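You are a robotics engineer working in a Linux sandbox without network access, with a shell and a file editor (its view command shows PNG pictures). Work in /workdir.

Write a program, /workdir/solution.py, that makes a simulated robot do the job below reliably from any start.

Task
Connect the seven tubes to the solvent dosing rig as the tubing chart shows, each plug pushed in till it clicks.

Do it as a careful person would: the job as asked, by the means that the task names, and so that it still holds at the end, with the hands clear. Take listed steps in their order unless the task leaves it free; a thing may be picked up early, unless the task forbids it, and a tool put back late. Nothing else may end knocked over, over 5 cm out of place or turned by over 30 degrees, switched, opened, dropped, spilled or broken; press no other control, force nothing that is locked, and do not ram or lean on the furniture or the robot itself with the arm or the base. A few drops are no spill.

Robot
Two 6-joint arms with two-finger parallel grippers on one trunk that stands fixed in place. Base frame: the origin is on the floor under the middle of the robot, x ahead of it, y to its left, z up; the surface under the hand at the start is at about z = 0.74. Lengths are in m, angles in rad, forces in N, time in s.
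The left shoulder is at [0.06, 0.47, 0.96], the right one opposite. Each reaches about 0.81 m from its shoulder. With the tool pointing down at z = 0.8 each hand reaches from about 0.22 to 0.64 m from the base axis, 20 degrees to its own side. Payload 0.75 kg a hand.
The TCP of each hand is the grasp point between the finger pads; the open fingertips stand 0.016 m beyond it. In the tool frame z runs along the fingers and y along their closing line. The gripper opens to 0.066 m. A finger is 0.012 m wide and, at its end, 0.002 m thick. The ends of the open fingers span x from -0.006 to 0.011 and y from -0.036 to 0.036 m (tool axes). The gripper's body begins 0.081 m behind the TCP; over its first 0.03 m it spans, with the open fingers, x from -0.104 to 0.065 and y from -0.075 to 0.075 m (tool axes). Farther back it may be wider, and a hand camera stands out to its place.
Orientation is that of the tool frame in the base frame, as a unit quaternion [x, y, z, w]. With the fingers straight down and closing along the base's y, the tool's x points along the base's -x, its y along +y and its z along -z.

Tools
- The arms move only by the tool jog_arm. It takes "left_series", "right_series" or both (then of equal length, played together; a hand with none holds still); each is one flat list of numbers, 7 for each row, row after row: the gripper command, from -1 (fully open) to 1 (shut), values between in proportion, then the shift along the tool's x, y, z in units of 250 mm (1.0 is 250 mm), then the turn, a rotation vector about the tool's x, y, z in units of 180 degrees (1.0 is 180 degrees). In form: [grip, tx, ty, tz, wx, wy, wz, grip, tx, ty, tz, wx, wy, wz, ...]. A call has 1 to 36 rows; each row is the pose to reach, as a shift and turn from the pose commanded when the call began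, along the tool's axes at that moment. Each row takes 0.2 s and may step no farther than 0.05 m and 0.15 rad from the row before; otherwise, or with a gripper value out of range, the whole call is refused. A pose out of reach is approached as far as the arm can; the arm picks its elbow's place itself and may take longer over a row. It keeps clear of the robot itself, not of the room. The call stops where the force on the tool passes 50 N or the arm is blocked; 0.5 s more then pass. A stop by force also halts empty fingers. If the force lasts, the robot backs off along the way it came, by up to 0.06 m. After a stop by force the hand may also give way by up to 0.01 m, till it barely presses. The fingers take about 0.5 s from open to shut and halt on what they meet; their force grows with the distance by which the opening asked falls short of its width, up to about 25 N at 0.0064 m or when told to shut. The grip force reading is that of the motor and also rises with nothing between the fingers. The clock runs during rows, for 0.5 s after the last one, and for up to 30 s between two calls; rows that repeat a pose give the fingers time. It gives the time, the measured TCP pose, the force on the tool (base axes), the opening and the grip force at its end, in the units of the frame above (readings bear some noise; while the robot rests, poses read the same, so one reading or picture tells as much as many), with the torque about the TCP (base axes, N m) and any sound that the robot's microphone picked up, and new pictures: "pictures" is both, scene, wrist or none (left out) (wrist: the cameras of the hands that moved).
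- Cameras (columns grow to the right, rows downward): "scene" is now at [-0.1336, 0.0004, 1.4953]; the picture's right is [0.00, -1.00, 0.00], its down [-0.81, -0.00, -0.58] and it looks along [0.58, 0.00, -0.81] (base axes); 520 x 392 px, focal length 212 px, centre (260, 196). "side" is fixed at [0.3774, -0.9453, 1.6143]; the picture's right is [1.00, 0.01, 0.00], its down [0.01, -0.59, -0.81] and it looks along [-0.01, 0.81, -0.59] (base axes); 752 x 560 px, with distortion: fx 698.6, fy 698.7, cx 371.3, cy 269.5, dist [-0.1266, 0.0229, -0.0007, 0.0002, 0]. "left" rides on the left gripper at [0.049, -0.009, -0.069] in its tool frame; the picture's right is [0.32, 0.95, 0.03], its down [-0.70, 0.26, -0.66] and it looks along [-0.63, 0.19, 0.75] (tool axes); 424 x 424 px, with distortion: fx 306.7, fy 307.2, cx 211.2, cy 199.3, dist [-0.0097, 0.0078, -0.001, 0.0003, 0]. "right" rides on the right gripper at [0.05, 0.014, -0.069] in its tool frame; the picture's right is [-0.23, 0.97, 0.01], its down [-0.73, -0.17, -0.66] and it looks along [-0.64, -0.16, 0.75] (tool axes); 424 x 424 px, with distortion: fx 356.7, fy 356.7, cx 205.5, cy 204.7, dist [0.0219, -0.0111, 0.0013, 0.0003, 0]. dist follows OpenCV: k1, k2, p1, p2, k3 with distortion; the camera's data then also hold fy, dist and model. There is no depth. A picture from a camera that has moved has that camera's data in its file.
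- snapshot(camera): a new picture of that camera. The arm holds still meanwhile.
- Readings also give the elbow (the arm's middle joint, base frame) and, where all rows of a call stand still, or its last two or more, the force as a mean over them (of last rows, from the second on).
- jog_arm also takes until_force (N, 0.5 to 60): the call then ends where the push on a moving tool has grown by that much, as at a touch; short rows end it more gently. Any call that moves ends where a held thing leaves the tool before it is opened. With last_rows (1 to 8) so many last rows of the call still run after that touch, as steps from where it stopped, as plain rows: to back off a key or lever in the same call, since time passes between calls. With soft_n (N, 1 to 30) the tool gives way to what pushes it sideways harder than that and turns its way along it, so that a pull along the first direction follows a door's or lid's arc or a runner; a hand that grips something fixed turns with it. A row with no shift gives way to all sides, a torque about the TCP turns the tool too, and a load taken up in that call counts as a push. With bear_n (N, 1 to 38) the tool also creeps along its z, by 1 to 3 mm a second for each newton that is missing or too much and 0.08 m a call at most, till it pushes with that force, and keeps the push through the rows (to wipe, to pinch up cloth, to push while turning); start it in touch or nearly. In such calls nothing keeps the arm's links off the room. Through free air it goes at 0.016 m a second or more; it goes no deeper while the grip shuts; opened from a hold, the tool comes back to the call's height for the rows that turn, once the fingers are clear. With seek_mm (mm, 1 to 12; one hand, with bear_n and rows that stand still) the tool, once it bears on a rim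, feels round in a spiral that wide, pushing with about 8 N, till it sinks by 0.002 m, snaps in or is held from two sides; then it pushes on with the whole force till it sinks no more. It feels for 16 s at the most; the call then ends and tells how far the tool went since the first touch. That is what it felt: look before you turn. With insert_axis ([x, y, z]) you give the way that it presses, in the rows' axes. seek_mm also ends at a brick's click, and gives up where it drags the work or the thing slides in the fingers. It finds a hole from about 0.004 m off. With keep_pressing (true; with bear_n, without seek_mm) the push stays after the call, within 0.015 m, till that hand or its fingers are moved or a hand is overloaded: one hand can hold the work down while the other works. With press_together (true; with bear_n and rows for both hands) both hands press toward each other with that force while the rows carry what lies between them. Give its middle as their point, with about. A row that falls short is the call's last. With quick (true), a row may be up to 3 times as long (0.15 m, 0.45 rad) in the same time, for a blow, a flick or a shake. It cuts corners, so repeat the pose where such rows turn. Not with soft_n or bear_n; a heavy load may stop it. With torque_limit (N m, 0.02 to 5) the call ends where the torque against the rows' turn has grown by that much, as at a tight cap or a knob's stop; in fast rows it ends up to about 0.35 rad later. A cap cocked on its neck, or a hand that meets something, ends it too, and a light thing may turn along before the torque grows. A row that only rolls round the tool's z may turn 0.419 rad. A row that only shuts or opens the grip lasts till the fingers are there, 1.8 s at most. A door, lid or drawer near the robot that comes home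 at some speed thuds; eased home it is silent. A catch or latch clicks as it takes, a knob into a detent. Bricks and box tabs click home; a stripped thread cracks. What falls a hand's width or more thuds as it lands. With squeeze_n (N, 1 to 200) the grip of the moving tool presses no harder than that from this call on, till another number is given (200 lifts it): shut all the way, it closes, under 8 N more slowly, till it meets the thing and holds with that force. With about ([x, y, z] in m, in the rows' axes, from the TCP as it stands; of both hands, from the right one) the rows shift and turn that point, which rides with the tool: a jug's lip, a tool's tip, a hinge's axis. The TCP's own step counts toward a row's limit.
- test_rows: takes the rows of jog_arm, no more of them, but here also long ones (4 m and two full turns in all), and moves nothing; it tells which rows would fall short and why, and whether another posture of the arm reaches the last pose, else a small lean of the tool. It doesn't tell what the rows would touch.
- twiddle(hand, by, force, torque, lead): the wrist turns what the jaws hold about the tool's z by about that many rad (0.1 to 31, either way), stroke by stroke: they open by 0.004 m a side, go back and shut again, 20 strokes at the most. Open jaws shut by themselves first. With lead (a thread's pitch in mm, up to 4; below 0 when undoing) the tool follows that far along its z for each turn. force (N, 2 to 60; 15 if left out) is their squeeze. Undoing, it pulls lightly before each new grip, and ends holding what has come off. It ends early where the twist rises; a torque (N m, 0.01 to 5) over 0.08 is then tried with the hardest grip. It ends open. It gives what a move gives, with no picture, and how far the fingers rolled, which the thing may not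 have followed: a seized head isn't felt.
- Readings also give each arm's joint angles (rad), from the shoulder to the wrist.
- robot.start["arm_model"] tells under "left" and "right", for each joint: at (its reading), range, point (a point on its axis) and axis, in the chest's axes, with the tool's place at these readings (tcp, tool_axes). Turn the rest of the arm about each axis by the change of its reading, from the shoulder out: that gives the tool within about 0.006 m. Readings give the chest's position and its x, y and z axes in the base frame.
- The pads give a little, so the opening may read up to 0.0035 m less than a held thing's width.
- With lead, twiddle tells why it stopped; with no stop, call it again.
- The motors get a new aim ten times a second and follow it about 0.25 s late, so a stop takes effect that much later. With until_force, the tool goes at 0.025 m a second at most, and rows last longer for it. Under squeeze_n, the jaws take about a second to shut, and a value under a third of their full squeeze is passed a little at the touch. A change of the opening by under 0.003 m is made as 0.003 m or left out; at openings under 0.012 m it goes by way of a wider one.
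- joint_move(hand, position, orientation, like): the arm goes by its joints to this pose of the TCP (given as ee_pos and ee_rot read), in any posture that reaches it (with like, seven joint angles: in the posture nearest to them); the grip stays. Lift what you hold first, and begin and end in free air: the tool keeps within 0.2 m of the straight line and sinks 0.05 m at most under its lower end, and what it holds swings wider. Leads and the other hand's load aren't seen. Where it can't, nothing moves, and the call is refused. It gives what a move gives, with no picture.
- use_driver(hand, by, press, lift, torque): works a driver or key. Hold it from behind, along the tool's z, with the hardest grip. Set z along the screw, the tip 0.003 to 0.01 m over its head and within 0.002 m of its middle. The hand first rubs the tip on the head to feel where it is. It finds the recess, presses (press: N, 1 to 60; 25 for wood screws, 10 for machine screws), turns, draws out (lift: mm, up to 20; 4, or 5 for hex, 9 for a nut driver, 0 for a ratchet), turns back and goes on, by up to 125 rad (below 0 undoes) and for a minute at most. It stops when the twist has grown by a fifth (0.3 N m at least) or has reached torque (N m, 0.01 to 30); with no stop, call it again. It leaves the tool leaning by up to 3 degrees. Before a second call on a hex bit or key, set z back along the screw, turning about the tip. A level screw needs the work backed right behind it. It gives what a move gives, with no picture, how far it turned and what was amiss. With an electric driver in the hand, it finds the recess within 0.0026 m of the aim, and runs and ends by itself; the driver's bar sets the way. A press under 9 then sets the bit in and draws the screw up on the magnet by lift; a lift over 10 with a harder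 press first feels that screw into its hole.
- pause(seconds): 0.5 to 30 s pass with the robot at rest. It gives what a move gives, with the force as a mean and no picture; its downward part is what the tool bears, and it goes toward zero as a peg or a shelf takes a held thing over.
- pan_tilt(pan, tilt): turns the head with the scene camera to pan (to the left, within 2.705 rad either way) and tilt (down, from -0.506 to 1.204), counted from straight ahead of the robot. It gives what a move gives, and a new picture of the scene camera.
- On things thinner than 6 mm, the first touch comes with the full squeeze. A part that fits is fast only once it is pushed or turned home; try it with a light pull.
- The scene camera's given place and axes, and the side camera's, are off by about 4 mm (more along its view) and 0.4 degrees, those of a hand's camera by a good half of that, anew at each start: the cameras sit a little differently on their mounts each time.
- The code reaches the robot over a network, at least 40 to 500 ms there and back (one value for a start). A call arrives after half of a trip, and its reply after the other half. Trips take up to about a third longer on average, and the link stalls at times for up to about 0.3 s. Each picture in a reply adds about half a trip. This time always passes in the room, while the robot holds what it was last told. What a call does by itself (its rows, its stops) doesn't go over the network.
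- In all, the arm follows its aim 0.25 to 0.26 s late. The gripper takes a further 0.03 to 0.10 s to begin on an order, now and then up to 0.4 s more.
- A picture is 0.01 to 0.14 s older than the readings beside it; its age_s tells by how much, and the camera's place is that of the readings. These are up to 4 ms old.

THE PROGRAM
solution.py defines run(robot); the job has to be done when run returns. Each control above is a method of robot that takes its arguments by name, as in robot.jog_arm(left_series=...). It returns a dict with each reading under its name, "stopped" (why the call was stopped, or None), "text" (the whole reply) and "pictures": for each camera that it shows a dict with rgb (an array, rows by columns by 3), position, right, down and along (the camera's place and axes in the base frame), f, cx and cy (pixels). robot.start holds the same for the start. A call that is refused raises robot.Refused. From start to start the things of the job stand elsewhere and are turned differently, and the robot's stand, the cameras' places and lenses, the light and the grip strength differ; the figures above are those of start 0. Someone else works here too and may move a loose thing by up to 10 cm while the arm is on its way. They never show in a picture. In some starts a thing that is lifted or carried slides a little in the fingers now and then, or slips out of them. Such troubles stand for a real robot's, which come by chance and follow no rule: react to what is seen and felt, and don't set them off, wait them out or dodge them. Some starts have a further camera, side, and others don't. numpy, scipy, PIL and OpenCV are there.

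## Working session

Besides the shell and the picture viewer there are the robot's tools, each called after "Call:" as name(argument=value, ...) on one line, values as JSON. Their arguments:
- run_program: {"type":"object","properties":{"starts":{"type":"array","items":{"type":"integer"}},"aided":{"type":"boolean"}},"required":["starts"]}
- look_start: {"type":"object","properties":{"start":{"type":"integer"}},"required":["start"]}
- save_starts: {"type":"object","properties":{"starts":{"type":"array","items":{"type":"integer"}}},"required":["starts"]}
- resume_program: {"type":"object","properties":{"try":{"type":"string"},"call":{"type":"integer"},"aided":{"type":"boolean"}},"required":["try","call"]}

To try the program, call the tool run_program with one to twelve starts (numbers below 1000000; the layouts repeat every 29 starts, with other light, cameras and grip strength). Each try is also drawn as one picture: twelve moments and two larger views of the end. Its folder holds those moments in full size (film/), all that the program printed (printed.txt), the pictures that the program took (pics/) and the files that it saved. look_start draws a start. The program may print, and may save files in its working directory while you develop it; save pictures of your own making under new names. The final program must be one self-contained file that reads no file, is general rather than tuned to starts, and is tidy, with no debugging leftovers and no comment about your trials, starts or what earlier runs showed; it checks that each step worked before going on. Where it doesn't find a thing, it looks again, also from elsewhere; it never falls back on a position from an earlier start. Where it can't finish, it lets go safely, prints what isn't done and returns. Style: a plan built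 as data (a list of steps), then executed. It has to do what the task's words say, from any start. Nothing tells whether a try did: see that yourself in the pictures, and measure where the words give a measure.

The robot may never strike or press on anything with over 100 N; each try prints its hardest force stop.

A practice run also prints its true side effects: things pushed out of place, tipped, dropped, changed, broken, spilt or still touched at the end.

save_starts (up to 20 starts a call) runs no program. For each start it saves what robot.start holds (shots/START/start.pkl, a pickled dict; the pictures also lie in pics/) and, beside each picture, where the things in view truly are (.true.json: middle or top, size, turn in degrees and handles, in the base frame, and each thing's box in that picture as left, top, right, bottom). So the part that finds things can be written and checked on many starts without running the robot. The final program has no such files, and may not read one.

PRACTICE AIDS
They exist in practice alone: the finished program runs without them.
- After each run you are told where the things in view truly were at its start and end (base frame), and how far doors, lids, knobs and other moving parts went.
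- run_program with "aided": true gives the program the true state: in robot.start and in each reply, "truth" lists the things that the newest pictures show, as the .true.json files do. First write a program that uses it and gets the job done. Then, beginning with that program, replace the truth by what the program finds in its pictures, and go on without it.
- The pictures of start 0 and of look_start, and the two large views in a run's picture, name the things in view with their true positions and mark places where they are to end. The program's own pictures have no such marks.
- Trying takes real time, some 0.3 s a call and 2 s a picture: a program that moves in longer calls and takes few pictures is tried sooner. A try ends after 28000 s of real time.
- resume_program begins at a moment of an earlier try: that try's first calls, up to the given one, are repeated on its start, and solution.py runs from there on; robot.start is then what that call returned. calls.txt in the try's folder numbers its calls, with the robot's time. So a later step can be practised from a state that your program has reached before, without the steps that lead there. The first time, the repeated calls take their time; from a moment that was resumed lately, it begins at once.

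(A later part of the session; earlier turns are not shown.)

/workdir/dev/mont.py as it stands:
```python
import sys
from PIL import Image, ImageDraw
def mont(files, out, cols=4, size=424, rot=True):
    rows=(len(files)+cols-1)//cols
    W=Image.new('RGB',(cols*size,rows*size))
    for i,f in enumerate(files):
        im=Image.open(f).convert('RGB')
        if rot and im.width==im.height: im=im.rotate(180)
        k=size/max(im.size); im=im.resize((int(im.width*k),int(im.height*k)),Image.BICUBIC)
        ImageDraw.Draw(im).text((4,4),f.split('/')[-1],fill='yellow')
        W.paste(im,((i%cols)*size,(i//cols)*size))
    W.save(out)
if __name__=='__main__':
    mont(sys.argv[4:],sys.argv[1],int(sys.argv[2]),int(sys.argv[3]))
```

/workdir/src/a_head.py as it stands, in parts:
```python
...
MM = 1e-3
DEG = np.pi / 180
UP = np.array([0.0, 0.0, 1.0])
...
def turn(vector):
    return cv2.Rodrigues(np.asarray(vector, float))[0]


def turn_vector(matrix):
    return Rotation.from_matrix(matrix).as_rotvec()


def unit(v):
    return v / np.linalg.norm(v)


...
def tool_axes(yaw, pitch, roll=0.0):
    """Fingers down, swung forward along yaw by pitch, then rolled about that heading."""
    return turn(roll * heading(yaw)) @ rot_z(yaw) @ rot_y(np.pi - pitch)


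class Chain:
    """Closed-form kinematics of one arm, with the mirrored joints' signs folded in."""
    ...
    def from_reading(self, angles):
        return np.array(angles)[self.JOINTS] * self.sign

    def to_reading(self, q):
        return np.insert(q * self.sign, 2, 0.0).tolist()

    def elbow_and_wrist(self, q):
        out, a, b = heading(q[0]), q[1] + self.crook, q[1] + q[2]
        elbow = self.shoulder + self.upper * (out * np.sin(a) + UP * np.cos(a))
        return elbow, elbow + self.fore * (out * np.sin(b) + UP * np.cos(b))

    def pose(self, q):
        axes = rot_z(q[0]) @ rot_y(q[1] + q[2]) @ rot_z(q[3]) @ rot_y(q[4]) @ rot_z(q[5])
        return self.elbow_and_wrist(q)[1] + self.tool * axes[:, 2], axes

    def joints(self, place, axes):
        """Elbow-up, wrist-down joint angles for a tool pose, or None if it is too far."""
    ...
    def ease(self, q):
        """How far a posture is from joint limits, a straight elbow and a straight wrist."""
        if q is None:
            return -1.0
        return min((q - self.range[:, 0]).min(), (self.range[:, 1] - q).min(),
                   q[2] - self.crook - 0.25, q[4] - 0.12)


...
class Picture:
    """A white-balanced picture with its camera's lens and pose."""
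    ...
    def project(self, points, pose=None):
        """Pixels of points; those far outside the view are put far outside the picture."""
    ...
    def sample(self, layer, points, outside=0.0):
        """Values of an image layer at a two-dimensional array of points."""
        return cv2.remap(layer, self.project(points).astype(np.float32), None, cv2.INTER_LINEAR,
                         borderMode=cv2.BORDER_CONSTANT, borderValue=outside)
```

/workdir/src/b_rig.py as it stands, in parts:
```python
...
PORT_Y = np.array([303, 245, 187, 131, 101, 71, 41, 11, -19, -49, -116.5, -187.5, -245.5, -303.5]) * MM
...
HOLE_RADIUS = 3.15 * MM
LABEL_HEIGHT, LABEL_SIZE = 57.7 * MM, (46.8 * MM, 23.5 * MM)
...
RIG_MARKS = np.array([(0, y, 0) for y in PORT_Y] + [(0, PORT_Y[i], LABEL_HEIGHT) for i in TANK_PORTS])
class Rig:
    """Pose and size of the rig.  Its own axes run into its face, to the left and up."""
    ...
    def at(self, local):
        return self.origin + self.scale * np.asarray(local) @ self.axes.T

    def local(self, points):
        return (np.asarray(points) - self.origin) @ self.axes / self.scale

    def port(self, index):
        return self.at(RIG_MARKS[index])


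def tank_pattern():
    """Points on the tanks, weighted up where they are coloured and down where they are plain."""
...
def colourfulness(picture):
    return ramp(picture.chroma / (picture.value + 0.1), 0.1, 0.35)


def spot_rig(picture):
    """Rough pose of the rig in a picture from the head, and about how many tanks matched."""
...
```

View /workdir/v/a.png

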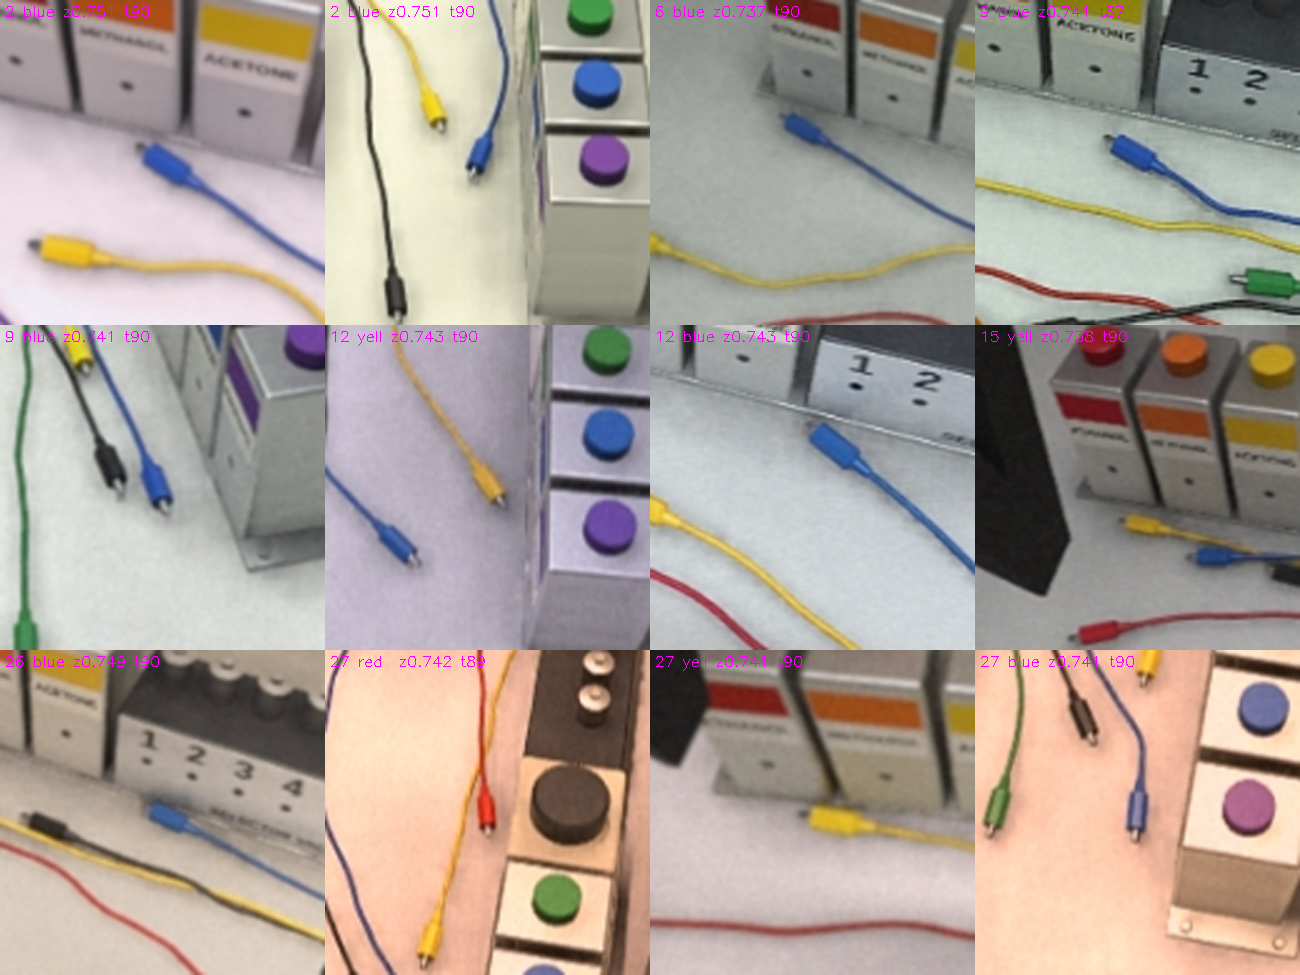

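```bash
cd /workdir; cat >> src/b_rig.py <<'E'


def lock_on(picture, rig):
    """Turn a hand picture's camera till the tanks lie where the rig's pose puts them."""
    points, weights = tank_pattern()
    layer = colourfulness(picture)
    for reach, step in ((9 * DEG, 1 * DEG), (1.5 * DEG, 0.25 * DEG)):
        turns = Rotation.from_rotvec(list(product(np.arange(-reach, reach + step / 2, step), repeat=3))).as_matrix()
        scores = picture.sample(layer, picture.place + (rig.at(points) - picture.place) @ turns) @ weights
        picture.axes = turns[scores.argmax()] @ picture.axes
    return scores.max()


def square_grid(reach, step):
    ticks = np.arange(-round(reach / step), round(reach / step) + 1) * step
    return np.meshgrid(ticks, ticks, indexing="ij")


def best_match(patch, template):
    """Index of the patch cell under the template's middle where it fits best, and how well."""
    fit = cv2.matchTemplate(patch, cv2.GaussianBlur(template.astype(np.float32), (0, 0), 2.5), cv2.TM_CCOEFF_NORMED)
    corner = np.unravel_index(fit.argmax(), fit.shape)
    inside = all(0 < c < n - 1 for c, n in zip(corner, fit.shape))
    return tuple(c + n // 2 for c, n in zip(corner, template.shape)), fit.max() * inside


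def find_mark(picture, rig, index, slack):
    """Pixel of a port's hole or a tank's label, or None."""
    ray = rig.at(RIG_MARKS[index]) - picture.place
    if unit(ray) @ rig.inward < 0.4 or unit(ray) @ picture.axes[:, 2] < 0.75 or np.linalg.norm(ray) > 0.45:
        return None
    if index < len(PORT_Y):
        step, reach, layer = 0.2 * MM, 6.4 * MM, picture.grey
        template = np.hypot(*square_grid(reach, step)) > HOLE_RADIUS
    else:
        step, reach, layer = 0.4 * MM, 28 * MM, picture.chroma
        y, z = square_grid(reach, step)
        template = ((abs(y) < LABEL_SIZE[0] / 2) & (abs(z) < LABEL_SIZE[1] / 2))[:, 30:-30]
    y, z = square_grid(reach + slack, step)
    points = rig.at(RIG_MARKS[index] + np.stack([0 * y, y, z], -1))
    cell, fit = best_match(picture.sample(layer, points), template)
    return picture.project(points[cell]) if fit > (0.85 if index < len(PORT_Y) else 0.93) else None


def box_distance(points, boxes):
    """Least distance from points to boxes (x0, x1, y0, y1, top) that stand on the ground."""
    p = points[:, None]
    gaps = np.stack([np.maximum(boxes[:, 0] - p[..., 0], p[..., 0] - boxes[:, 1]),
                     np.maximum(boxes[:, 2] - p[..., 1], p[..., 1] - boxes[:, 3]), p[..., 2] - boxes[:, 4]])
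    return (np.linalg.norm(np.maximum(gaps, 0), axis=0) + np.minimum(gaps.max(0), 0)).min()


RIG_BOXES = np.array([(0, 70, 159, 332, 79), (0, 70, -332, -80, 79), (0, 70, -80, 159, 35),
                      (14, 70, 159, 332, 97), (12, 70, -332, -80, 97), (22, 70, -80, 159, 66),
                      (-5, 80, -352, 352, -39), (110, 600, -260, 260, 120), (170, 600, -260, 260, 330)]) * MM
ROBOT_STAND = np.array([(-0.5, 0.175, -0.63, 0.63, 0.832)])
E
cat > src/c_arm.py <<'E'


# ----------------------------------------------------------------------- arms

OPEN, SHUT = 66 * MM, 0.0
FINGERTIPS = np.array([(8, -33.5, 17), (8, 33.5, 17)]) * MM
SAG = np.array([0, 17, 10, 0, -1, 0]) * 1e-3
STIFFNESS = np.array([90.0, 265, 227, 60, 100, 36])
ERROR_SPREAD = np.r_[np.array([1, 1, 1, 3, 3, 3, 0.25, 0.25, 0.25]) * DEG, [2 * MM] * 3]
ROW_SHIFT, ROW_TURN, MOST_ROWS = 0.04, 0.125, 36


class Setback(Exception):
    """A step did not work this time."""


def hand_outline(opening):
    """Corner points of the fingers, the gripper's body and its camera, in the tool frame."""
    fingers = [(x, side * (opening / 2 / MM + y), z)
               for z, xs, thick in ((17, (-3, 8), 2), (0, (-10, 13), 10), (-25, (-21, 20), 18), (-50, (-32, 27), 28))
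               for x in xs for y in (0, thick) for side in (-1, 1)]
    rail = product((-40, 20), range(-75, 76, 25), (-74, -100))
    camera = product((65,), (-30, 30), (-70, -95))
    bracket = product((-110, -85, -60), (-25, 25), (-88, -135))
    wrist = product((-45, 45), (-45, 45), (-160, -240))
    return np.array([*fingers, *rail, *camera, *bracket, *wrist]) * MM


class Arm:
    """One arm: its readings, its calibration and the pose last commanded."""

    def __init__(self, robot, name):
        self.robot, self.name = robot, name
        self.chain = Chain(robot.start["arm_model"][name], robot.start["chest position"])
        self.side = np.sign(self.chain.shoulder[1])
        self.error = np.zeros(12)  # joint offsets, then the camera's turn and shift on its mount
        self.sounds = []
        self.fingers = None
        self.opening = OPEN
        self.take(robot.start)
        self.aim = self.q.copy()
        place, axes = self.chain.pose(self.q)
        self.eye = (robot.start["pictures"][name]["position"] - place) @ axes

    def take(self, reply):
        q = self.chain.from_reading(reply[self.name + "_joint angles"])
        miss = reply[self.name + "_ee_pos"] - self.chain.pose(q)[0]
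        levers = self.chain.levers(q)
        self.q = q + levers @ np.linalg.solve(levers.T @ levers + 1e-4 * np.eye(3), miss)
        self.gap = reply[self.name + "_finger_gap"]
        self.sounds.append(str(reply.get("heard") or ""))
        self.reply = reply

    def heard(self, *words):
        return any(word in sound for word in words for sound in self.sounds)

    @property
    def posture(self):
        """The true joint angles."""
        return self.q + self.error[:6]

    @property
    def place(self):
        return self.chain.pose(self.posture)[0]

    @property
    def axes(self):
        return self.chain.pose(self.posture)[1]

    @property
    def intended(self):
        """The posture that the last command stands for."""
        return self.aim + SAG + self.error[:6]

    def aim_for(self, posture):
        return posture - self.error[:6] - SAG

    def balls(self, posture):
        """Middles of balls, 0.05 m in radius, that cover the forearm and the hand."""
        place, axes = self.chain.pose(posture)
        hand = np.array([(0, 0, -20), (0, 45, -80), (0, -45, -80), (-75, 0, -110), (30, 0, -90), (0, 0, -140)]) * MM
        return np.r_[np.linspace(*self.chain.elbow_and_wrist(posture), 6), place + hand @ axes.T]

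    def camera_pose(self, view, error):
        place, axes = self.chain.pose(view.q + error[:6])
        return place + axes @ (view.mount[0] + error[9:]), axes @ turn(error[6:9]) @ view.mount[1]

    def view(self):
        """The hand camera's picture at this pose, with the camera where it truly is."""
        pictures = self.reply.get("pictures") or {}
        if self.name not in pictures:
            pictures = self.robot.snapshot(camera=self.name)["pictures"]
        view = Picture(pictures[self.name])
        place, axes = self.chain.pose(self.q)
        view.q, view.mount = self.q, ((view.place - place) @ axes, axes.T @ view.axes)
        view.place, view.axes = self.camera_pose(view, self.error)
        view.fingers = self.fingers
        return view

    def swing_to(self, posture):
        """Go by the joints through free air; this also pins down the commanded pose."""
        aim = self.aim_for(posture)
        place, axes = self.chain.pose(aim)
        self.take(self.robot.joint_move(hand=self.name, position=place.tolist(), like=self.chain.to_reading(aim),
                                        orientation=Rotation.from_matrix(axes).as_quat().tolist()))
        self.aim = self.q.copy() if self.reply["stopped"] else aim

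    def play(self, aims, opening=None, picture=False):
        """Run the motors through a list of aims, a row each."""
        if opening is not None:
            self.opening = opening
        aims = self.in_short_steps(aims)
        for first in range(0, len(aims), MOST_ROWS):
            part = aims[first:first + MOST_ROWS]
            origin, frame = self.chain.pose(self.aim)
            rows = [(2 * self.opening / -OPEN + 1, *((place - origin) @ frame / 0.25), *(turn_vector(frame.T @ axes) / np.pi))
                    for place, axes in map(self.chain.pose, part)]
            call = {self.name + "_series": np.ravel(rows).tolist()}
            if picture and first + MOST_ROWS >= len(aims):
                call["pictures"] = "wrist"
            self.take(self.robot.jog_arm(**call))
            self.aim = part[-1]
            if self.reply["stopped"]:
                self.aim = self.q.copy()
                raise Setback(f"the {self.name} arm was stopped: {self.reply['stopped']}")

    def in_short_steps(self, aims):
        steps, last = [], self.aim
        for aim in aims:
            steps += self.between(last, aim, 1.15)
            last = aim
        return steps

    def between(self, start, end, stride=1.0):
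        """Postures on the joints' straight way to end, close enough to be rows."""
        count = 1
        while True:
            way = np.linspace(start, end, count + 1)
            poses = [self.chain.pose(q) for q in way]
            widest = max(max(np.linalg.norm(b[0] - a[0]) / ROW_SHIFT, np.linalg.norm(turn_vector(a[1].T @ b[1])) / ROW_TURN)
                         for a, b in zip(poses, poses[1:])) / stride
            if widest <= 1:
                return list(way[1:])
            count = max(count + 1, int(count * widest))

    def straight(self, start, end, shift=ROW_SHIFT):
        """Postures on the TCP's straight way between two postures, or None if the arm can't follow it."""
        (p0, r0), (p1, r1) = self.chain.pose(start), self.chain.pose(end)
        twist = turn_vector(r0.T @ r1)
        count = int(max(np.linalg.norm(p1 - p0) / shift, np.linalg.norm(twist) / ROW_TURN)) + 1
        way = [self.chain.joints(p0 + (p1 - p0) * t, r0 @ turn(twist * t)) for t in np.arange(1, count + 1) / count]
        if min(map(self.chain.ease, way)) < -0.05 or np.abs(np.diff([start, *way], axis=0)).max() > 0.35:
            return None
        return way


class Workspace:
    """Both arms and the rig: finds poses and ways that keep clear of everything fixed."""

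    def __init__(self, robot):
        self.robot = robot
        self.arms = [Arm(robot, "left"), Arm(robot, "right")]
        self.rig = None

    def other(self, arm):
        return self.arms[arm is self.arms[0]]

    def clearance(self, place, axes, opening):
        """Room between the hand and the rig, the chart and the robot's stand."""
        points = place + hand_outline(opening) @ axes.T
        return min(box_distance(self.rig.local(points), RIG_BOXES), box_distance(points, ROBOT_STAND) - 0.015)

    def apart(self, arm, posture):
        mine, theirs = arm.balls(posture), self.other(arm).balls(self.other(arm).posture)
        return np.linalg.norm(mine[:, None] - theirs, axis=-1).min() > 0.135

    def reach(self, arm, place, axes, opening, room):
        """The posture for a tool pose if it is an easy one with that much room, else None."""
        posture = arm.chain.joints(place, axes)
        if posture is None or min(arm.chain.ease(posture), arm.chain.ease(arm.aim_for(posture))) < 0.05:
            return None
        return posture if self.clearance(place, axes, opening) >= room else None

    def way(self, arm, goal):
        """Postures that lead to goal, no lower and no nearer to anything than need be."""
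        start = arm.intended
        ends = [arm.chain.pose(q) for q in (start, goal)]
        room = min(0.02, *(self.clearance(*pose, arm.opening) - 2 * MM for pose in ends))
        floor = min(self.rig.table + 0.075, *(pose[0][2] - 5 * MM for pose in ends))

        def clear(posture):
            place, axes = arm.chain.pose(posture)
            return place[2] > floor and self.clearance(place, axes, arm.opening) > room and self.apart(arm, posture)

        def leg(a, b):
            return next((way for way in (arm.straight(a, b), arm.between(a, b)) if way and all(map(clear, way))), None)

        direct = leg(start, goal)
        if direct:
            return direct
        for (back, rise), share in product(((0.04, 0.02), (0, 0.06), (0.09, 0.04), (0.04, 0.12), (0.1, 0.2)), (0.5, 0, 1)):
            place, axes = arm.chain.pose(start + share * (goal - start))
            via = self.reach(arm, place - back * self.rig.inward + rise * UP, axes, arm.opening, room)
            first = via is not None and leg(start, via)
            second = first and leg(via, goal)
            if second:
                return first + second
        raise Setback(f"no clear way for the {arm.name} arm")

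    def go(self, arm, goal, opening=None, picture=False):
        way = self.way(arm, goal)
        arm.play([arm.aim_for(q) for q in way + way[-1:] * picture], opening, picture)

    def viewpoint(self, arm, target, distance, yaw, pitch, sight=(0, 0, 0.005)):
        """A posture near the one asked for, from which the camera sees target past the tool point sight."""
        changes = sorted(product((0, 1, -1, 2, -2, 3, -3), (0, 1, -1, 2), (0, 1, -1, 2, -2), (0, 1, 2)),
                         key=lambda change: np.square(change).sum())
        for d_yaw, d_pitch, roll, d_distance in changes:
            axes = tool_axes(yaw + 0.25 * d_yaw, pitch + 8 * DEG * d_pitch, 14 * DEG * roll)
            place = target - axes @ (arm.eye + (distance + 0.025 * d_distance) * unit(sight - arm.eye))
            posture = self.reach(arm, place, axes, OPEN, 0.025) if place[2] > self.rig.table + 0.06 else None
            if posture is not None and self.apart(arm, posture):
                return posture
        raise Setback(f"the {arm.name} camera can't get a view")

    def look(self, arm, *args, **kwargs):
        self.go(arm, self.viewpoint(arm, *args, **kwargs), OPEN, picture=True)
        return arm.view()

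    def rest_posture(self, arm):
        return arm.chain.joints(arm.chain.shoulder + (0.27, 0.03 * arm.side, 0.07), tool_axes(-arm.side * 0.9, 10 * DEG))


# ---------------------------------------------------------------- calibration

class Calibration:
    """Fits the rig's pose and both arms' errors to the rig's marks and the fingertips as seen."""

    def __init__(self, space):
        self.space = space
        self.rough = space.rig.state
        self.views = {arm: [] for arm in space.arms}
        self.marks = []
        self.tips = []

    def add(self, arm, view):
        """Take in a view of the rig; gives the number of marks found in it."""
        self.views[arm].append(view)
        fresh = not any(seen[0] is arm for seen in self.marks)
        if fresh and lock_on(view, self.space.rig) < 1.0:
            return 0
        found = {i: find_mark(view, self.space.rig, i, (9 if i < len(PORT_Y) else 14) * MM) for i in range(len(RIG_MARKS))}
        found = {i: pixel for i, pixel in found.items() if pixel is not None}
        if len(found) < (3 if fresh else 1):
            return 0
        self.marks.append((arm, view, list(found), np.array(list(found.values()))))
        self.solve()
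        return len(found)

    def add_fingers(self, arm):
        """The open fingers are what stays dark in all views; their tips tie the camera to the hand."""
        views = self.views[arm]
        bright = np.sort([view.value / np.percentile(view.value, 80) for view in views], axis=0)[-2].astype(np.float32)
        arm.fingers = cv2.dilate(cv2.morphologyEx(np.uint8(bright < 0.5), cv2.MORPH_OPEN, np.ones((5, 5))),
                                 np.ones((9, 9))) > 0
        x, y = square_grid(3 * MM, 0.1 * MM)
        corner = (y < 0) | (x > -0.22 * y)
        x, y = square_grid(11 * MM, 0.1 * MM)
        for tip in FINGERTIPS:
            pixels = views[0].project(tip + np.stack([x, np.sign(tip[1]) * y, 0 * x], -1), views[0].mount)
            cell, fit = best_match(cv2.remap(bright, pixels.astype(np.float32), None, cv2.INTER_LINEAR), corner)
            if fit > 0.85:
                self.tips.append((arm, views[0], tip, pixels[cell]))
        self.solve()

    def solve(self):
        arms = self.space.arms

        def misses(x):
            rig, errors = Rig(x[:5]), dict(zip(arms, x[5:].reshape(2, 12)))
            parts = [view.project(rig.at(RIG_MARKS[indices]), arm.camera_pose(view, errors[arm])) - pixels
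                     for arm, view, indices, pixels in self.marks]
            parts += [2 * (view.project(tip, (view.mount[0] + errors[arm][9:], turn(errors[arm][6:9]) @ view.mount[1])) - pixel)
                      for arm, view, tip, pixel in self.tips]
            return np.concatenate([part.ravel() for part in parts] + [(x - prior) / spread])

        prior = np.r_[self.rough, np.zeros(24)]
        spread = np.r_[0.015, 0.015, 0.01, 0.03, 0.04, ERROR_SPREAD, ERROR_SPREAD]
        fit = least_squares(misses, np.r_[self.space.rig.state, arms[0].error, arms[1].error],
                            x_scale=spread, loss="soft_l1", f_scale=1.5, max_nfev=15, ftol=1e-3)
        self.space.rig = Rig(fit.x[:5])
        arms[0].error, arms[1].error = fit.x[5:].reshape(2, 12)
        self.miss = np.median(np.abs(fit.fun[:-len(prior)]))
E
cat > dev/tail.py <<'E'


# ==== DEV ====
import pickle as _pk, time as _tm, traceback as _tb
np.set_printoptions(precision=4, suppress=True, linewidth=200)
_OUT = open('out.txt', 'w'); _LOG = []; _NOTES = []
def note(*a, **k):
    print(f"[{len(_LOG)-1} {_LOG[-1][2].get('clock', '') if _LOG else ''}]", *a, file=_OUT, flush=True)
    if k: _NOTES.append((len(_LOG)-1, a[0], _pk.loads(_pk.dumps(k))))
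class _Proxy:
    def __init__(s, r):
        s._r = r; s.start = r.start; s.Refused = r.Refused; s._keep('start', {}, r.start)
    def _keep(s, n, k, o):
        _LOG.append((n, k, {**o, 'pictures': {c: {a: b for a, b in p.items() if a != 'rgb'} for c, p in (o.get('pictures') or {}).items()}}))
        if o.get('stopped') or o.get('heard'): note('   !!', n, o.get('stopped') or '', o.get('heard') or '')
    def __getattr__(s, n):
        def f(**k):
            try: o = getattr(s._r, n)(**k)
            except s.Refused as e: note('REFUSED', n, e); raise
            s._keep(n, k, o); return o
        return f
_run = run
def run(robot):
    try: _run(_Proxy(robot))
    except Exception: note(_tb.format_exc()); print(_tb.format_exc()[-600:])
    finally:
        note('cpu', _tm.process_time()); _pk.dump((_LOG, _NOTES), open('log.pkl', 'wb'))
E
cat > dev/exp.py <<'E'
CALIBRATION_VIEWS = {
    "left": [(2, 0.36, 0, 10), (3, 0.28, -0.15, 15), (1, 0.23, 0.5, 15), (0, 0.16, 0, 22), (2, 0.16, 0, 28), (5, 0.24, -0.65, 15), (5, 0.16, 0, 30), (9, 0.17, 0, 38), (6, 0.22, 0.6, 15)],
    "right": [(12, 0.36, 0, 10), (11, 0.28, 0.15, 15), (12, 0.23, -0.55, 15), (13, 0.16, 0, 28), (11, 0.16, 0, 30), (10, 0.17, 0, 38), (9, 0.2, 0.3, 30), (11, 0.24, 0.7, 15)]}
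def run(robot):
    sp = Workspace(robot)
    for a in sp.arms: a.swing_to(sp.rest_posture(a))
    sp.rig, sc = spot_rig(Picture(robot.pan_tilt(pan=0.15, tilt=0.85)['pictures']['scene'])); note('rig', sp.rig.state, sc)
    cal = Calibration(sp)
    for a in sp.arms:
        for k, d, yaw, pitch in CALIBRATION_VIEWS[a.name]:
            try:
                v = sp.look(a, sp.rig.port(k)+0.02*UP, d, sp.rig.yaw+yaw, pitch*DEG); n = cal.add(a, v)
                note('view', a.name, k, n, sp.rig.state, np.round(a.error[:6]/DEG, 2), getattr(cal, 'miss', 0), np.round((a.q-a.aim)*1e3))
            except Setback as e: note('setback', e)
        cal.add_fingers(a); note('tips', len(cal.tips), sp.rig.state, np.round(a.error[:9]/DEG, 2), a.error[9:], cal.miss)
        r = sp.rig
        V = [(r.at([0.25, 0, 0.21]), 0.45, r.yaw-0.3*a.side, 55*DEG, (0.028, 0, 0.017))]
        V += [(r.at([-0.16, 0.2*a.side, -0.04]), 0.42, r.yaw-a.side*1.5, -5*DEG, (0.008, 0, 0.017)), (r.at([-0.1, 0.2*a.side, -0.04]), 0.36, r.yaw, 0, (0.015, 0, 0.017)),
              (r.at([-0.16, 0.2*a.side, -0.04]), 0.3, r.yaw+a.side*1.5, 0, (0.008, 0, 0.017))]
        for v in V:
            try: sp.look(a, *v); note('survey', a.name)
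            except Setback as e: note('setback', e)
        for t in robot.start['truth']:
            if t['name'] in ('green tube plug', 'red tube plug') and (t['centre'][1] > 0.1) == (a.side > 0):
                for d, p in ((0.2, 0), (0.16, 22)):
                    try: sp.look(a, np.array(t['centre']), d, t['yaw']*DEG+a.side*np.pi/2, p*DEG, (0.02, 0, 0.017)); note('close', a.name, t['name'])
                    except Setback as e: note('setback', e)
        sp.go(a, sp.rest_posture(a), picture=True); note('rest', a.name)
    robot.snapshot(camera='scene')
    note('cal', rig=sp.rig.state, err=[a.error for a in sp.arms], fingers=[a.fingers for a in sp.arms])
E
cat src/a_head.py src/b_rig.py src/c_arm.py dev/exp.py dev/tail.py > solution.py; python3 -c "import ast;ast.parse(open('solution.py').read())"
```

```text
(no output)
```

Call:
run_program(starts=[2,6,15,23,26,27], aided=true)

```text
start 2: the program ran to its end; ended at 103 s after 39 calls; force stops 0; side effects: none; picture: runs/009_start2/film.png
truly, at the start (base frame, m): red tube middle [0.347, 0.164, 0.749]; red tube plug middle [0.348, 0.395, 0.751], turned 10.0 degrees; red tube plug middle [0.369, -0.064, 0.751], turned 18.0 degrees; orange tube middle [0.26, 0.029, 0.748]; orange tube plug middle [0.248, 0.246, 0.751], turned 29.0 degrees; orange tube plug middle [0.274, -0.188, 0.751], turned 29.0 degrees; yellow tube middle [0.442, 0.175, 0.748]; yellow tube plug middle [0.454, 0.397, 0.751], turned 3.0 degrees; yellow tube plug middle [0.468, -0.045, 0.751], turned 16.0 degrees; green tube middle [0.327, 0.064, 0.748]; green tube plug middle [0.333, 0.296, 0.751], turned -1.0 degrees; green tube plug middle [0.322, -0.168, 0.751], turned -1.0 degrees; blue tube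 middle [0.498, 0.139, 0.748]; blue tube plug middle [0.515, 0.363, 0.751], turned -21.0 degrees; blue tube plug middle [0.5, -0.086, 0.751], turned -19.0 degrees; purple tube middle [0.368, 0.263, 0.748]
truly, at the end (base frame, m): red tube middle [0.347, 0.164, 0.749]; red tube plug middle [0.348, 0.395, 0.751], turned 10.0 degrees; red tube plug middle [0.369, -0.064, 0.751], turned 18.0 degrees; orange tube middle [0.26, 0.029, 0.748]; orange tube plug middle [0.248, 0.246, 0.751], turned 29.0 degrees; orange tube plug middle [0.274, -0.188, 0.751], turned 29.0 degrees; yellow tube middle [0.442, 0.175, 0.748]; yellow tube plug middle [0.454, 0.397, 0.751], turned 3.0 degrees; yellow tube plug middle [0.468, -0.045, 0.751], turned 16.0 degrees; green tube middle [0.327, 0.064, 0.748]; green tube plug middle [0.333, 0.296, 0.751], turned -1.0 degrees; green tube plug middle [0.322, -0.168, 0.751], turned -1.0 degrees; blue tube middle [0.498, 0.139, 0.748]; blue tube plug middle [0.515, 0.363, 0.751], turned -21.0 degrees; blue tube plug middle [0.5, -0.086, 0.751], turned -19.0 degrees; purple tube middle [0.368, 0.263, 0.748]

start 6: the program ran to its end; ended at 92 s after 39 calls; force stops 0; side effects: none; picture: runs/009_start6/film.png
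truly, at the start (base frame, m): red tube middle [0.4, 0.258, 0.734]; red tube plug middle [0.343, 0.461, 0.737], turned 55.0 degrees; red tube plug middle [0.388, 0.031, 0.737], turned 2.0 degrees; orange tube middle [0.275, 0.063, 0.734]; orange tube plug middle [0.299, 0.291, 0.737], turned -12.0 degrees; orange tube plug middle [0.291, -0.166, 0.737], turned 10.0 degrees; yellow tube middle [0.464, 0.305, 0.736]; yellow tube plug middle [0.407, 0.518, 0.737], turned -1.0 degrees; yellow tube plug middle [0.434, 0.11, 0.738], turned -59.0 degrees; green tube middle [0.345, 0.082, 0.735]; green tube plug middle [0.351, 0.309, 0.737], turned -18.0 degrees; green tube plug middle [0.336, -0.144, 0.737], turned -18.0 degrees; blue tube middle [0.491, 0.233, 0.735]; blue tube plug middle [0.519, 0.461, 0.737], turned -12.0 degrees; blue tube plug middle [0.5, 0.004, 0.737], turned 1.0 degrees; purple tube middle [0.336, 0.193, 0.734]
truly, at the end (base frame, m): red tube middle [0.4, 0.258, 0.734]; red tube plug middle [0.343, 0.461, 0.737], turned 55.0 degrees; red tube plug middle [0.388, 0.031, 0.737], turned 2.0 degrees; orange tube middle [0.275, 0.063, 0.734]; orange tube plug middle [0.299, 0.291, 0.737], turned -12.0 degrees; orange tube plug middle [0.291, -0.166, 0.737], turned 10.0 degrees; yellow tube middle [0.464, 0.305, 0.736]; yellow tube plug middle [0.407, 0.518, 0.737], turned -1.0 degrees; yellow tube plug middle [0.434, 0.11, 0.738], turned -59.0 degrees; green tube middle [0.345, 0.082, 0.735]; green tube plug middle [0.351, 0.309, 0.737], turned -18.0 degrees; green tube plug middle [0.336, -0.144, 0.737], turned -18.0 degrees; blue tube middle [0.491, 0.233, 0.735]; blue tube plug middle [0.519, 0.461, 0.737], turned -12.0 degrees; blue tube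 plug middle [0.5, 0.004, 0.737], turned 1.0 degrees; purple tube middle [0.336, 0.193, 0.734]

start 15: the program ran to its end; ended at 93 s after 39 calls; force stops 0; side effects: none; picture: runs/009_start15/film.png
truly, at the start (base frame, m): red tube middle [0.448, 0.171, 0.736]; red tube plug middle [0.469, 0.383, 0.738], turned 22.0 degrees; red tube plug middle [0.341, -0.029, 0.739], turned -28.0 degrees; orange tube middle [0.281, 0.005, 0.735]; orange tube plug middle [0.256, 0.235, 0.738], turned 14.0 degrees; orange tube plug middle [0.278, -0.226, 0.738], turned -2.0 degrees; yellow tube middle [0.537, 0.152, 0.736]; yellow tube plug middle [0.563, 0.38, 0.738], turned -7.0 degrees; yellow tube plug middle [0.458, -0.057, 0.738], turned -42.0 degrees; green tube middle [0.372, 0.046, 0.735]; green tube plug middle [0.386, 0.278, 0.738], turned -3.0 degrees; green tube plug middle [0.358, -0.185, 0.738], turned -3.0 degrees; blue tube middle [0.539, 0.089, 0.736]; blue tube plug middle [0.542, 0.319, 0.739], turned 6.0 degrees; blue tube plug middle [0.506, -0.14, 0.738], turned -11.0 degrees; purple tube middle [0.306, 0.084, 0.735]
truly, at the end (base frame, m): red tube middle [0.448, 0.171, 0.736]; red tube plug middle [0.469, 0.383, 0.738], turned 22.0 degrees; red tube plug middle [0.341, -0.029, 0.739], turned -28.0 degrees; orange tube middle [0.281, 0.005, 0.735]; orange tube plug middle [0.256, 0.235, 0.738], turned 14.0 degrees; orange tube plug middle [0.278, -0.226, 0.738], turned -2.0 degrees; yellow tube middle [0.537, 0.152, 0.736]; yellow tube plug middle [0.563, 0.38, 0.738], turned -7.0 degrees; yellow tube plug middle [0.458, -0.057, 0.738], turned -42.0 degrees; green tube middle [0.372, 0.046, 0.735]; green tube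 plug middle [0.386, 0.278, 0.738], turned -3.0 degrees; green tube plug middle [0.358, -0.185, 0.738], turned -3.0 degrees; blue tube middle [0.539, 0.089, 0.736]; blue tube plug middle [0.542, 0.319, 0.739], turned 6.0 degrees; blue tube plug middle [0.506, -0.14, 0.738], turned -11.0 degrees; purple tube middle [0.306, 0.084, 0.735]

start 23: the program ran to its end; ended at 99 s after 39 calls; force stops 0; side effects: none; picture: runs/009_start23/film.png
truly, at the start (base frame, m): red tube middle [0.423, 0.192, 0.753]; red tube plug middle [0.388, 0.393, 0.756], turned 44.0 degrees; red tube plug middle [0.423, -0.028, 0.755], turned 23.0 degrees; orange tube middle [0.341, 0.002, 0.752]; orange tube plug middle [0.267, 0.22, 0.755], turned 9.0 degrees; orange tube plug middle [0.411, -0.215, 0.755], turned 3.0 degrees; yellow tube middle [0.482, 0.175, 0.752]; yellow tube plug middle [0.488, 0.362, 0.755], turned -73.0 degrees; yellow tube plug middle [0.444, -0.034, 0.755], turned -33.0 degrees; green tube middle [0.363, 0.129, 0.753]; green tube plug middle [0.382, 0.351, 0.755], turned 2.0 degrees; green tube plug middle [0.287, -0.078, 0.755], turned -12.0 degrees; blue tube middle [0.56, 0.101, 0.752]; blue tube plug middle [0.555, 0.333, 0.755], turned 1.0 degrees; blue tube plug middle [0.564, -0.13, 0.755], turned 1.0 degrees; purple tube middle [0.341, 0.25, 0.752]
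truly, at the end (base frame, m): red tube middle [0.423, 0.192, 0.753]; red tube plug middle [0.388, 0.393, 0.756], turned 44.0 degrees; red tube plug middle [0.423, -0.028, 0.755], turned 23.0 degrees; orange tube middle [0.341, 0.002, 0.752]; orange tube plug middle [0.267, 0.22, 0.755], turned 9.0 degrees; orange tube plug middle [0.411, -0.215, 0.755], turned 3.0 degrees; yellow tube middle [0.482, 0.175, 0.752]; yellow tube plug middle [0.488, 0.362, 0.755], turned -73.0 degrees; yellow tube plug middle [0.444, -0.034, 0.755], turned -33.0 degrees; green tube middle [0.363, 0.129, 0.753]; green tube plug middle [0.382, 0.351, 0.755], turned 2.0 degrees; green tube plug middle [0.287, -0.078, 0.755], turned -12.0 degrees; blue tube middle [0.56, 0.101, 0.752]; blue tube plug middle [0.555, 0.333, 0.755], turned 1.0 degrees; blue tube plug middle [0.564, -0.13, 0.755], turned 1.0 degrees; purple tube middle [0.341, 0.25, 0.752]

start 26: the program ran to its end; ended at 89 s after 39 calls; force stops 0; side effects: none; picture: runs/009_start26/film.png
truly, at the start (base frame, m): red tube middle [0.48, 0.182, 0.746]; red tube plug middle [0.523, 0.406, 0.749], turned 0.0 degrees; red tube plug middle [0.424, -0.041, 0.749], turned -9.0 degrees; orange tube middle [0.268, 0.018, 0.746]; orange tube plug middle [0.291, 0.237, 0.749], turned -8.0 degrees; orange tube plug middle [0.244, -0.207, 0.749], turned -5.0 degrees; yellow tube middle [0.524, 0.098, 0.747]; yellow tube plug middle [0.534, 0.329, 0.749], turned 178.0 degrees; yellow tube plug middle [0.53, -0.133, 0.749], turned 6.0 degrees; green tube middle [0.358, 0.012, 0.746]; green tube plug middle [0.42, 0.226, 0.749], turned -16.0 degrees; green tube plug middle [0.337, -0.214, 0.749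], turned -8.0 degrees; blue tube middle [0.532, -0.032, 0.746]; blue tube plug middle [0.573, 0.195, 0.749], turned -12.0 degrees; blue tube plug middle [0.508, -0.262, 0.749], turned -4.0 degrees; purple tube middle [0.352, 0.142, 0.746]
truly, at the end (base frame, m): red tube middle [0.48, 0.182, 0.746]; red tube plug middle [0.523, 0.406, 0.749], turned 0.0 degrees; red tube plug middle [0.424, -0.041, 0.749], turned -9.0 degrees; orange tube middle [0.268, 0.018, 0.746]; orange tube plug middle [0.291, 0.237, 0.749], turned -8.0 degrees; orange tube plug middle [0.244, -0.207, 0.749], turned -5.0 degrees; yellow tube middle [0.524, 0.098, 0.747]; yellow tube plug middle [0.534, 0.329, 0.749], turned 178.0 degrees; yellow tube plug middle [0.53, -0.133, 0.749], turned 6.0 degrees; green tube middle [0.358, 0.012, 0.746]; green tube plug middle [0.42, 0.226, 0.749], turned -16.0 degrees; green tube plug middle [0.337, -0.214, 0.749], turned -8.0 degrees; blue tube middle [0.532, -0.032, 0.746]; blue tube plug middle [0.573, 0.195, 0.749], turned -12.0 degrees; blue tube plug middle [0.508, -0.262, 0.749], turned -4.0 degrees; purple tube middle [0.352, 0.142, 0.746]

start 27: the program ran to its end; ended at 95 s after 37 calls; force stops 0; side effects: none; picture: runs/009_start27/film.png
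truly, at the start (base frame, m): red tube middle [0.49, 0.313, 0.738]; red tube plug middle [0.452, 0.541, 0.741], turned 9.0 degrees; red tube plug middle [0.536, 0.086, 0.742], turned 15.0 degrees; orange tube middle [0.318, 0.057, 0.738]; orange tube plug middle [0.258, 0.275, 0.741], turned 32.0 degrees; orange tube plug middle [0.337, -0.173, 0.741], turned -1.0 degrees; yellow tube middle [0.523, 0.206, 0.738]; yellow tube plug middle [0.527, 0.438, 0.741], turned -1.0 degrees; yellow tube plug middle [0.52, -0.026, 0.741], turned -1.0 degrees; green tube middle [0.386, 0.067, 0.738]; green tube plug middle [0.448, -0.153, 0.741], turned 2.0 degrees; blue tube middle [0.441, 0.068, 0.738]; blue tube plug middle [0.446, 0.266, 0.742], turned -55.0 degrees; blue tube plug middle [0.537, -0.133, 0.741], turned 9.0 degrees; purple tube middle [0.328, 0.183, 0.738]; purple tube plug middle [0.307, 0.413, 0.741], turned 6.0 degrees
truly, at the end (base frame, m): red tube middle [0.49, 0.313, 0.738]; red tube plug middle [0.452, 0.541, 0.741], turned 9.0 degrees; red tube plug middle [0.536, 0.086, 0.742], turned 15.0 degrees; orange tube middle [0.318, 0.057, 0.738]; orange tube plug middle [0.258, 0.275, 0.741], turned 32.0 degrees; orange tube plug middle [0.337, -0.173, 0.741], turned -1.0 degrees; yellow tube middle [0.523, 0.206, 0.738]; yellow tube plug middle [0.527, 0.438, 0.741], turned -1.0 degrees; yellow tube plug middle [0.52, -0.026, 0.741], turned -1.0 degrees; green tube middle [0.386, 0.067, 0.738]; green tube plug middle [0.335, 0.291, 0.741], turned 5.0 degrees; green tube plug middle [0.448, -0.153, 0.741], turned 2.0 degrees; blue tube middle [0.441, 0.068, 0.738]; blue tube plug middle [0.446, 0.266, 0.742], turned -55.0 degrees; blue tube plug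 middle [0.537, -0.133, 0.741], turned 9.0 degrees; purple tube middle [0.328, 0.183, 0.738]
```

```bash
cd /workdir; cat runs/009_start23/out.txt | cut -c1-170; for s in 2 6 15 26 27; do echo == $s; grep view runs/009_start$s/out.txt | awk '{printf "%s ",$6}'; echo; grep -E "tips|setb|!!|cpu|Trace" runs/009_start$s/out.txt | cut -c1-190; done
```

```text
[3 6.1] rig [0.583 0.146 0.784 0.02  1.06 ] 4.939299701061827
[4 9.3] view left 2 6 [0.5758 0.1407 0.7849 0.0351 1.07  ] [0.1  0.24 0.15 0.4  1.05 1.1 ] 0.14672928666159635 [ 3. -1. 33.  1. -5.  4.]
[5 11.1] view left 3 6 [0.5674 0.1415 0.7884 0.0316 1.0601] [ 0.29  0.1  -0.05 -0.1   1.82  1.68] 0.1197520136006176 [ 6.  3.  5. -3.  0.  3.]
[6 13.5] view left 1 7 [0.5663 0.1416 0.7911 0.0275 1.0484] [ 0.38  0.21 -0.19 -0.19  1.76  2.09] 0.10159711452637055 [ 0. 12. 17. -5. -6. 10.]
[7 15.8] view left 0 2 [0.564  0.1429 0.7936 0.0227 1.0397] [ 0.46  0.12 -0.19 -0.13  1.79  2.39] 0.092044577685229 [-4. 10.  0.  2.  5. -5.]
[8 17.8] view left 2 3 [0.5638 0.1433 0.7941 0.0224 1.0387] [ 0.45  0.16 -0.37 -0.15  1.99  2.39] 0.08394861510821272 [ 4.  8. 17. -7.  2.  9.]
[9 20.1] view left 5 8 [0.5623 0.1448 0.7958 0.0225 1.0341] [ 0.4   0.   -0.22 -0.19  2.08  2.36] 0.0729346039916905 [ 5. 24. 21.  2.  1. -3.]
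[10 22.4] view left 5 5 [0.5604 0.1463 0.7956 0.0231 1.0296] [ 0.34 -0.33  0.21 -0.1   1.92  2.28] 0.168946338844691 [ 5.  6. 23. -2. -7. 10.]
[11 24.3] view left 9 2 [0.5612 0.1459 0.7961 0.0234 1.031 ] [ 0.34 -0.32  0.1  -0.09  1.96  2.28] 0.15082455390885485 [ 3.  2. 30. -6. -4.  1.]
[12 26.8] view left 6 7 [0.5629 0.1452 0.7971 0.0235 1.0342] [ 0.35 -0.28 -0.13  0.    2.05  2.26] 0.22702697767182656 [-3. 14. 10. -1.  4.  5.]
[12 26.8] tips 2 [0.5631 0.1449 0.7965 0.0233 1.0345] [ 0.36 -0.27 -0.14 -0.02  2.02  2.2   0.15 -0.06  0.09] [-0.0007  0.0014  0.0019] 0.23449782332247082
[13 29.9] survey left
[14 33.5] survey left
[15 37.4] survey left
[16 40.8] survey left
[17 43.2] close left red tube plug
[18 45.1] close left red tube plug
[19 47.5] close left green tube plug
[20 49.3] close left green tube plug
[21 54.6] rest left
[22 57.8] view right 12 6 [0.5613 0.1421 0.7962 0.0176 1.0345] [ 0.98 -0.25 -0.25 -4.18  0.93 -3.99] 0.2269458514614513 [-7.  1. 36.  7. -9. -9.]
[23 59.9] view right 11 5 [0.5602 0.1405 0.7961 0.0142 1.0345] [ 1.56 -0.05 -0.2  -4.78  1.09 -2.82] 0.21034489667562184 [ 7.  5.  9.  0. -1.  7.]
[24 62.3] view right 12 6 [0.5602 0.1406 0.796  0.0144 1.0345] [ 1.58 -0.03 -0.23 -4.74  1.2  -2.77] 0.19142125946288502 [ 5. 11. 11.  5.  9. -9.]
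[25 64.5] view right 13 2 [0.5607 0.141  0.7961 0.0155 1.0348] [ 1.62 -0.09 -0.03 -4.92  0.99 -2.71] 0.20387349736056137 [ 3. 31.  2. 11.  3. -3.]
[26 66.5] view right 11 3 [0.5604 0.1406 0.7962 0.015  1.0347] [ 1.64 -0.27  0.26 -4.91  0.9  -2.65] 0.2011402579708772 [-5. -1. 37.  5. -6. -4.]
[27 68.0] view right 10 3 [0.5601 0.1401 0.7961 0.0143 1.0347] [ 1.59 -0.18  0.17 -4.83  0.99 -2.71] 0.1968884052145654 [ 1.  4. 31.  7. -4. -4.]
[28 69.8] view right 9 4 [0.5598 0.1397 0.796  0.0133 1.0348] [ 1.58 -0.13  0.15 -4.83  1.07 -2.65] 0.1884713731641341 [-5. 24. 20.  4.  1.  3.]
[29 72.0] view right 11 5 [0.5599 0.1398 0.7959 0.0137 1.0349] [ 1.57 -0.13  0.17 -4.87  1.02 -2.63] 0.19802153493510843 [-2. 40. -3. -3.  1. -0.]
[29 72.0] tips 4 [0.5605 0.1411 0.7952 0.0157 1.0345] [ 1.66  0.03 -0.01 -4.99  0.94 -2.85  0.03  0.14  0.19] [-0.0013  0.0016 -0.0013] 0.2105600495849842
[30 75.0] survey right
[31 78.4] survey right
[32 82.0] survey right
[33 85.7] survey right
[34 87.3] close right red tube plug
[35 89.1] close right red tube plug
[36 91.3] close right green tube plug
[37 93.1] close right green tube plug
[38 98.6] rest right
[39 ] cal
[39 ] cpu 4.858077556
== 2
6 6 6 2 4 6 5 3 5 8 5 7 2 3 3 4 4 
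[12 27.8] tips 2 [ 0.5288  0.1292  0.7888 -0.0161  1.0536] [-0.23  0.29 -0.33  0.23  0.3  -0.41 -0.08 -0.08 -0.17] [-0.0024 -0.0009  0.0041] 0.2675418355089647
[29 74.4] tips 4 [ 0.5317  0.1315  0.7897 -0.0084  1.0554] [ 0.54  0.24 -0.19 -1.4  -0.85  3.31  0.12  0.06  0.04] [ 0.002   0.0021 -0.0019] 0.23476619257425568
[39 ] cpu 5.210488008
== 6
8 6 8 2 4 7 5 3 6 6 5 6 2 3 3 5 6 
[12 24.0] tips 2 [0.5387 0.1567 0.7723 0.0259 0.9932] [ 0.3  -0.27  0.7  -2.56  0.56  0.08  0.09 -0.16 -0.02] [ 0.0036 -0.0041 -0.0031] 0.14501908690768062
[29 66.1] tips 4 [0.5407 0.1608 0.7709 0.0321 0.9926] [ 0.31 -0.03  0.72 -1.54  1.34 -1.06  0.23  0.06 -0.1 ] [-0.0019 -0.0002  0.0044] 0.17399077246017214
[39 ] cpu 5.142416879
== 15
5 7 8 3 4 8 5 4 6 7 6 6 2 2 1 4 6 
[12 25.0] tips 2 [ 0.5648  0.0906  0.7761 -0.0703  1.0495] [-0.83  0.05  0.35  3.4  -1.73 -0.27 -0.17  0.11 -0.39] [0.0016 0.0029 0.0007] 0.11925144344479577
[29 66.5] tips 4 [ 0.5623  0.0871  0.7763 -0.078   1.0499] [-0.07  0.17 -0.17  0.74 -0.86 -0.35  0.04 -0.26  0.01] [-0.0004  0.0005 -0.0018] 0.1718823957672413
[39 ] cpu 5.034619538
== 26
6 7 8 2 4 8 5 3 9 7 6 6 2 2 1 4 6 
[12 23.9] tips 2 [ 0.5719  0.0836  0.7857 -0.0864  1.023 ] [-0.15  0.31 -0.21  0.47  0.31  0.37 -0.05 -0.01 -0.18] [0.0004 0.0019 0.0003] 0.10773368554528417
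[29 64.0] tips 4 [ 0.5702  0.0807  0.787  -0.0901  1.0232] [ 0.49  0.32 -0.4  -2.27  1.58  0.46 -0.04  0.   -0.02] [-0.003   0.0025  0.001 ] 0.17746242333679163
[39 ] cpu 5.051300141
== 27
7 6 8 3 3 8 5 2 7 7 5 6 3 2 2 3 5 
[12 26.2] tips 2 [0.5476 0.1574 0.778  0.063  1.0392] [-0.2   0.13  0.33  1.65  1.08  0.59 -0.18  0.02  0.01] [-0.0011 -0.0009  0.0009] 0.21635359142769062
[27 66.9] tips 4 [0.5464 0.1554 0.7766 0.057  1.04  ] [ 0.08  0.68 -0.34  0.16  1.1  -2.13  0.17 -0.15  0.32] [0.0001 0.0003 0.0003] 0.2602158102932606
[37 ] cpu 4.911445253
```

```bash
cd /workdir; python3 dev/mont.py v/b.png 4 380 runs/009_start{23,6}/pics/{013_left,030_right}.png runs/009_start23/pics/0{14,15,16}_left.png runs/009_start23/pics/031_right.png runs/009_start15/pics/0{14,15,17,18}_left.png
```

```text
Traceback (most recent call last):
  File "/workdir/dev/mont.py", line 14, in <module>
    mont(sys.argv[4:],sys.argv[1],int(sys.argv[2]),int(sys.argv[3]))
    ~~~~^^^^^^^^^^^^^^^^^^^^^^^^^^^^^^^^^^^^^^^^^^^^^^^^^^^^^^^^^^^^
  File "/workdir/dev/mont.py", line 7, in mont
    im=Image.open(f).convert('RGB')
       ~~~~~~~~~~^^^
FileNotFoundError: [Errno 2] No such file or directory: 'runs/009_start23/pics/014_left.png'
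```

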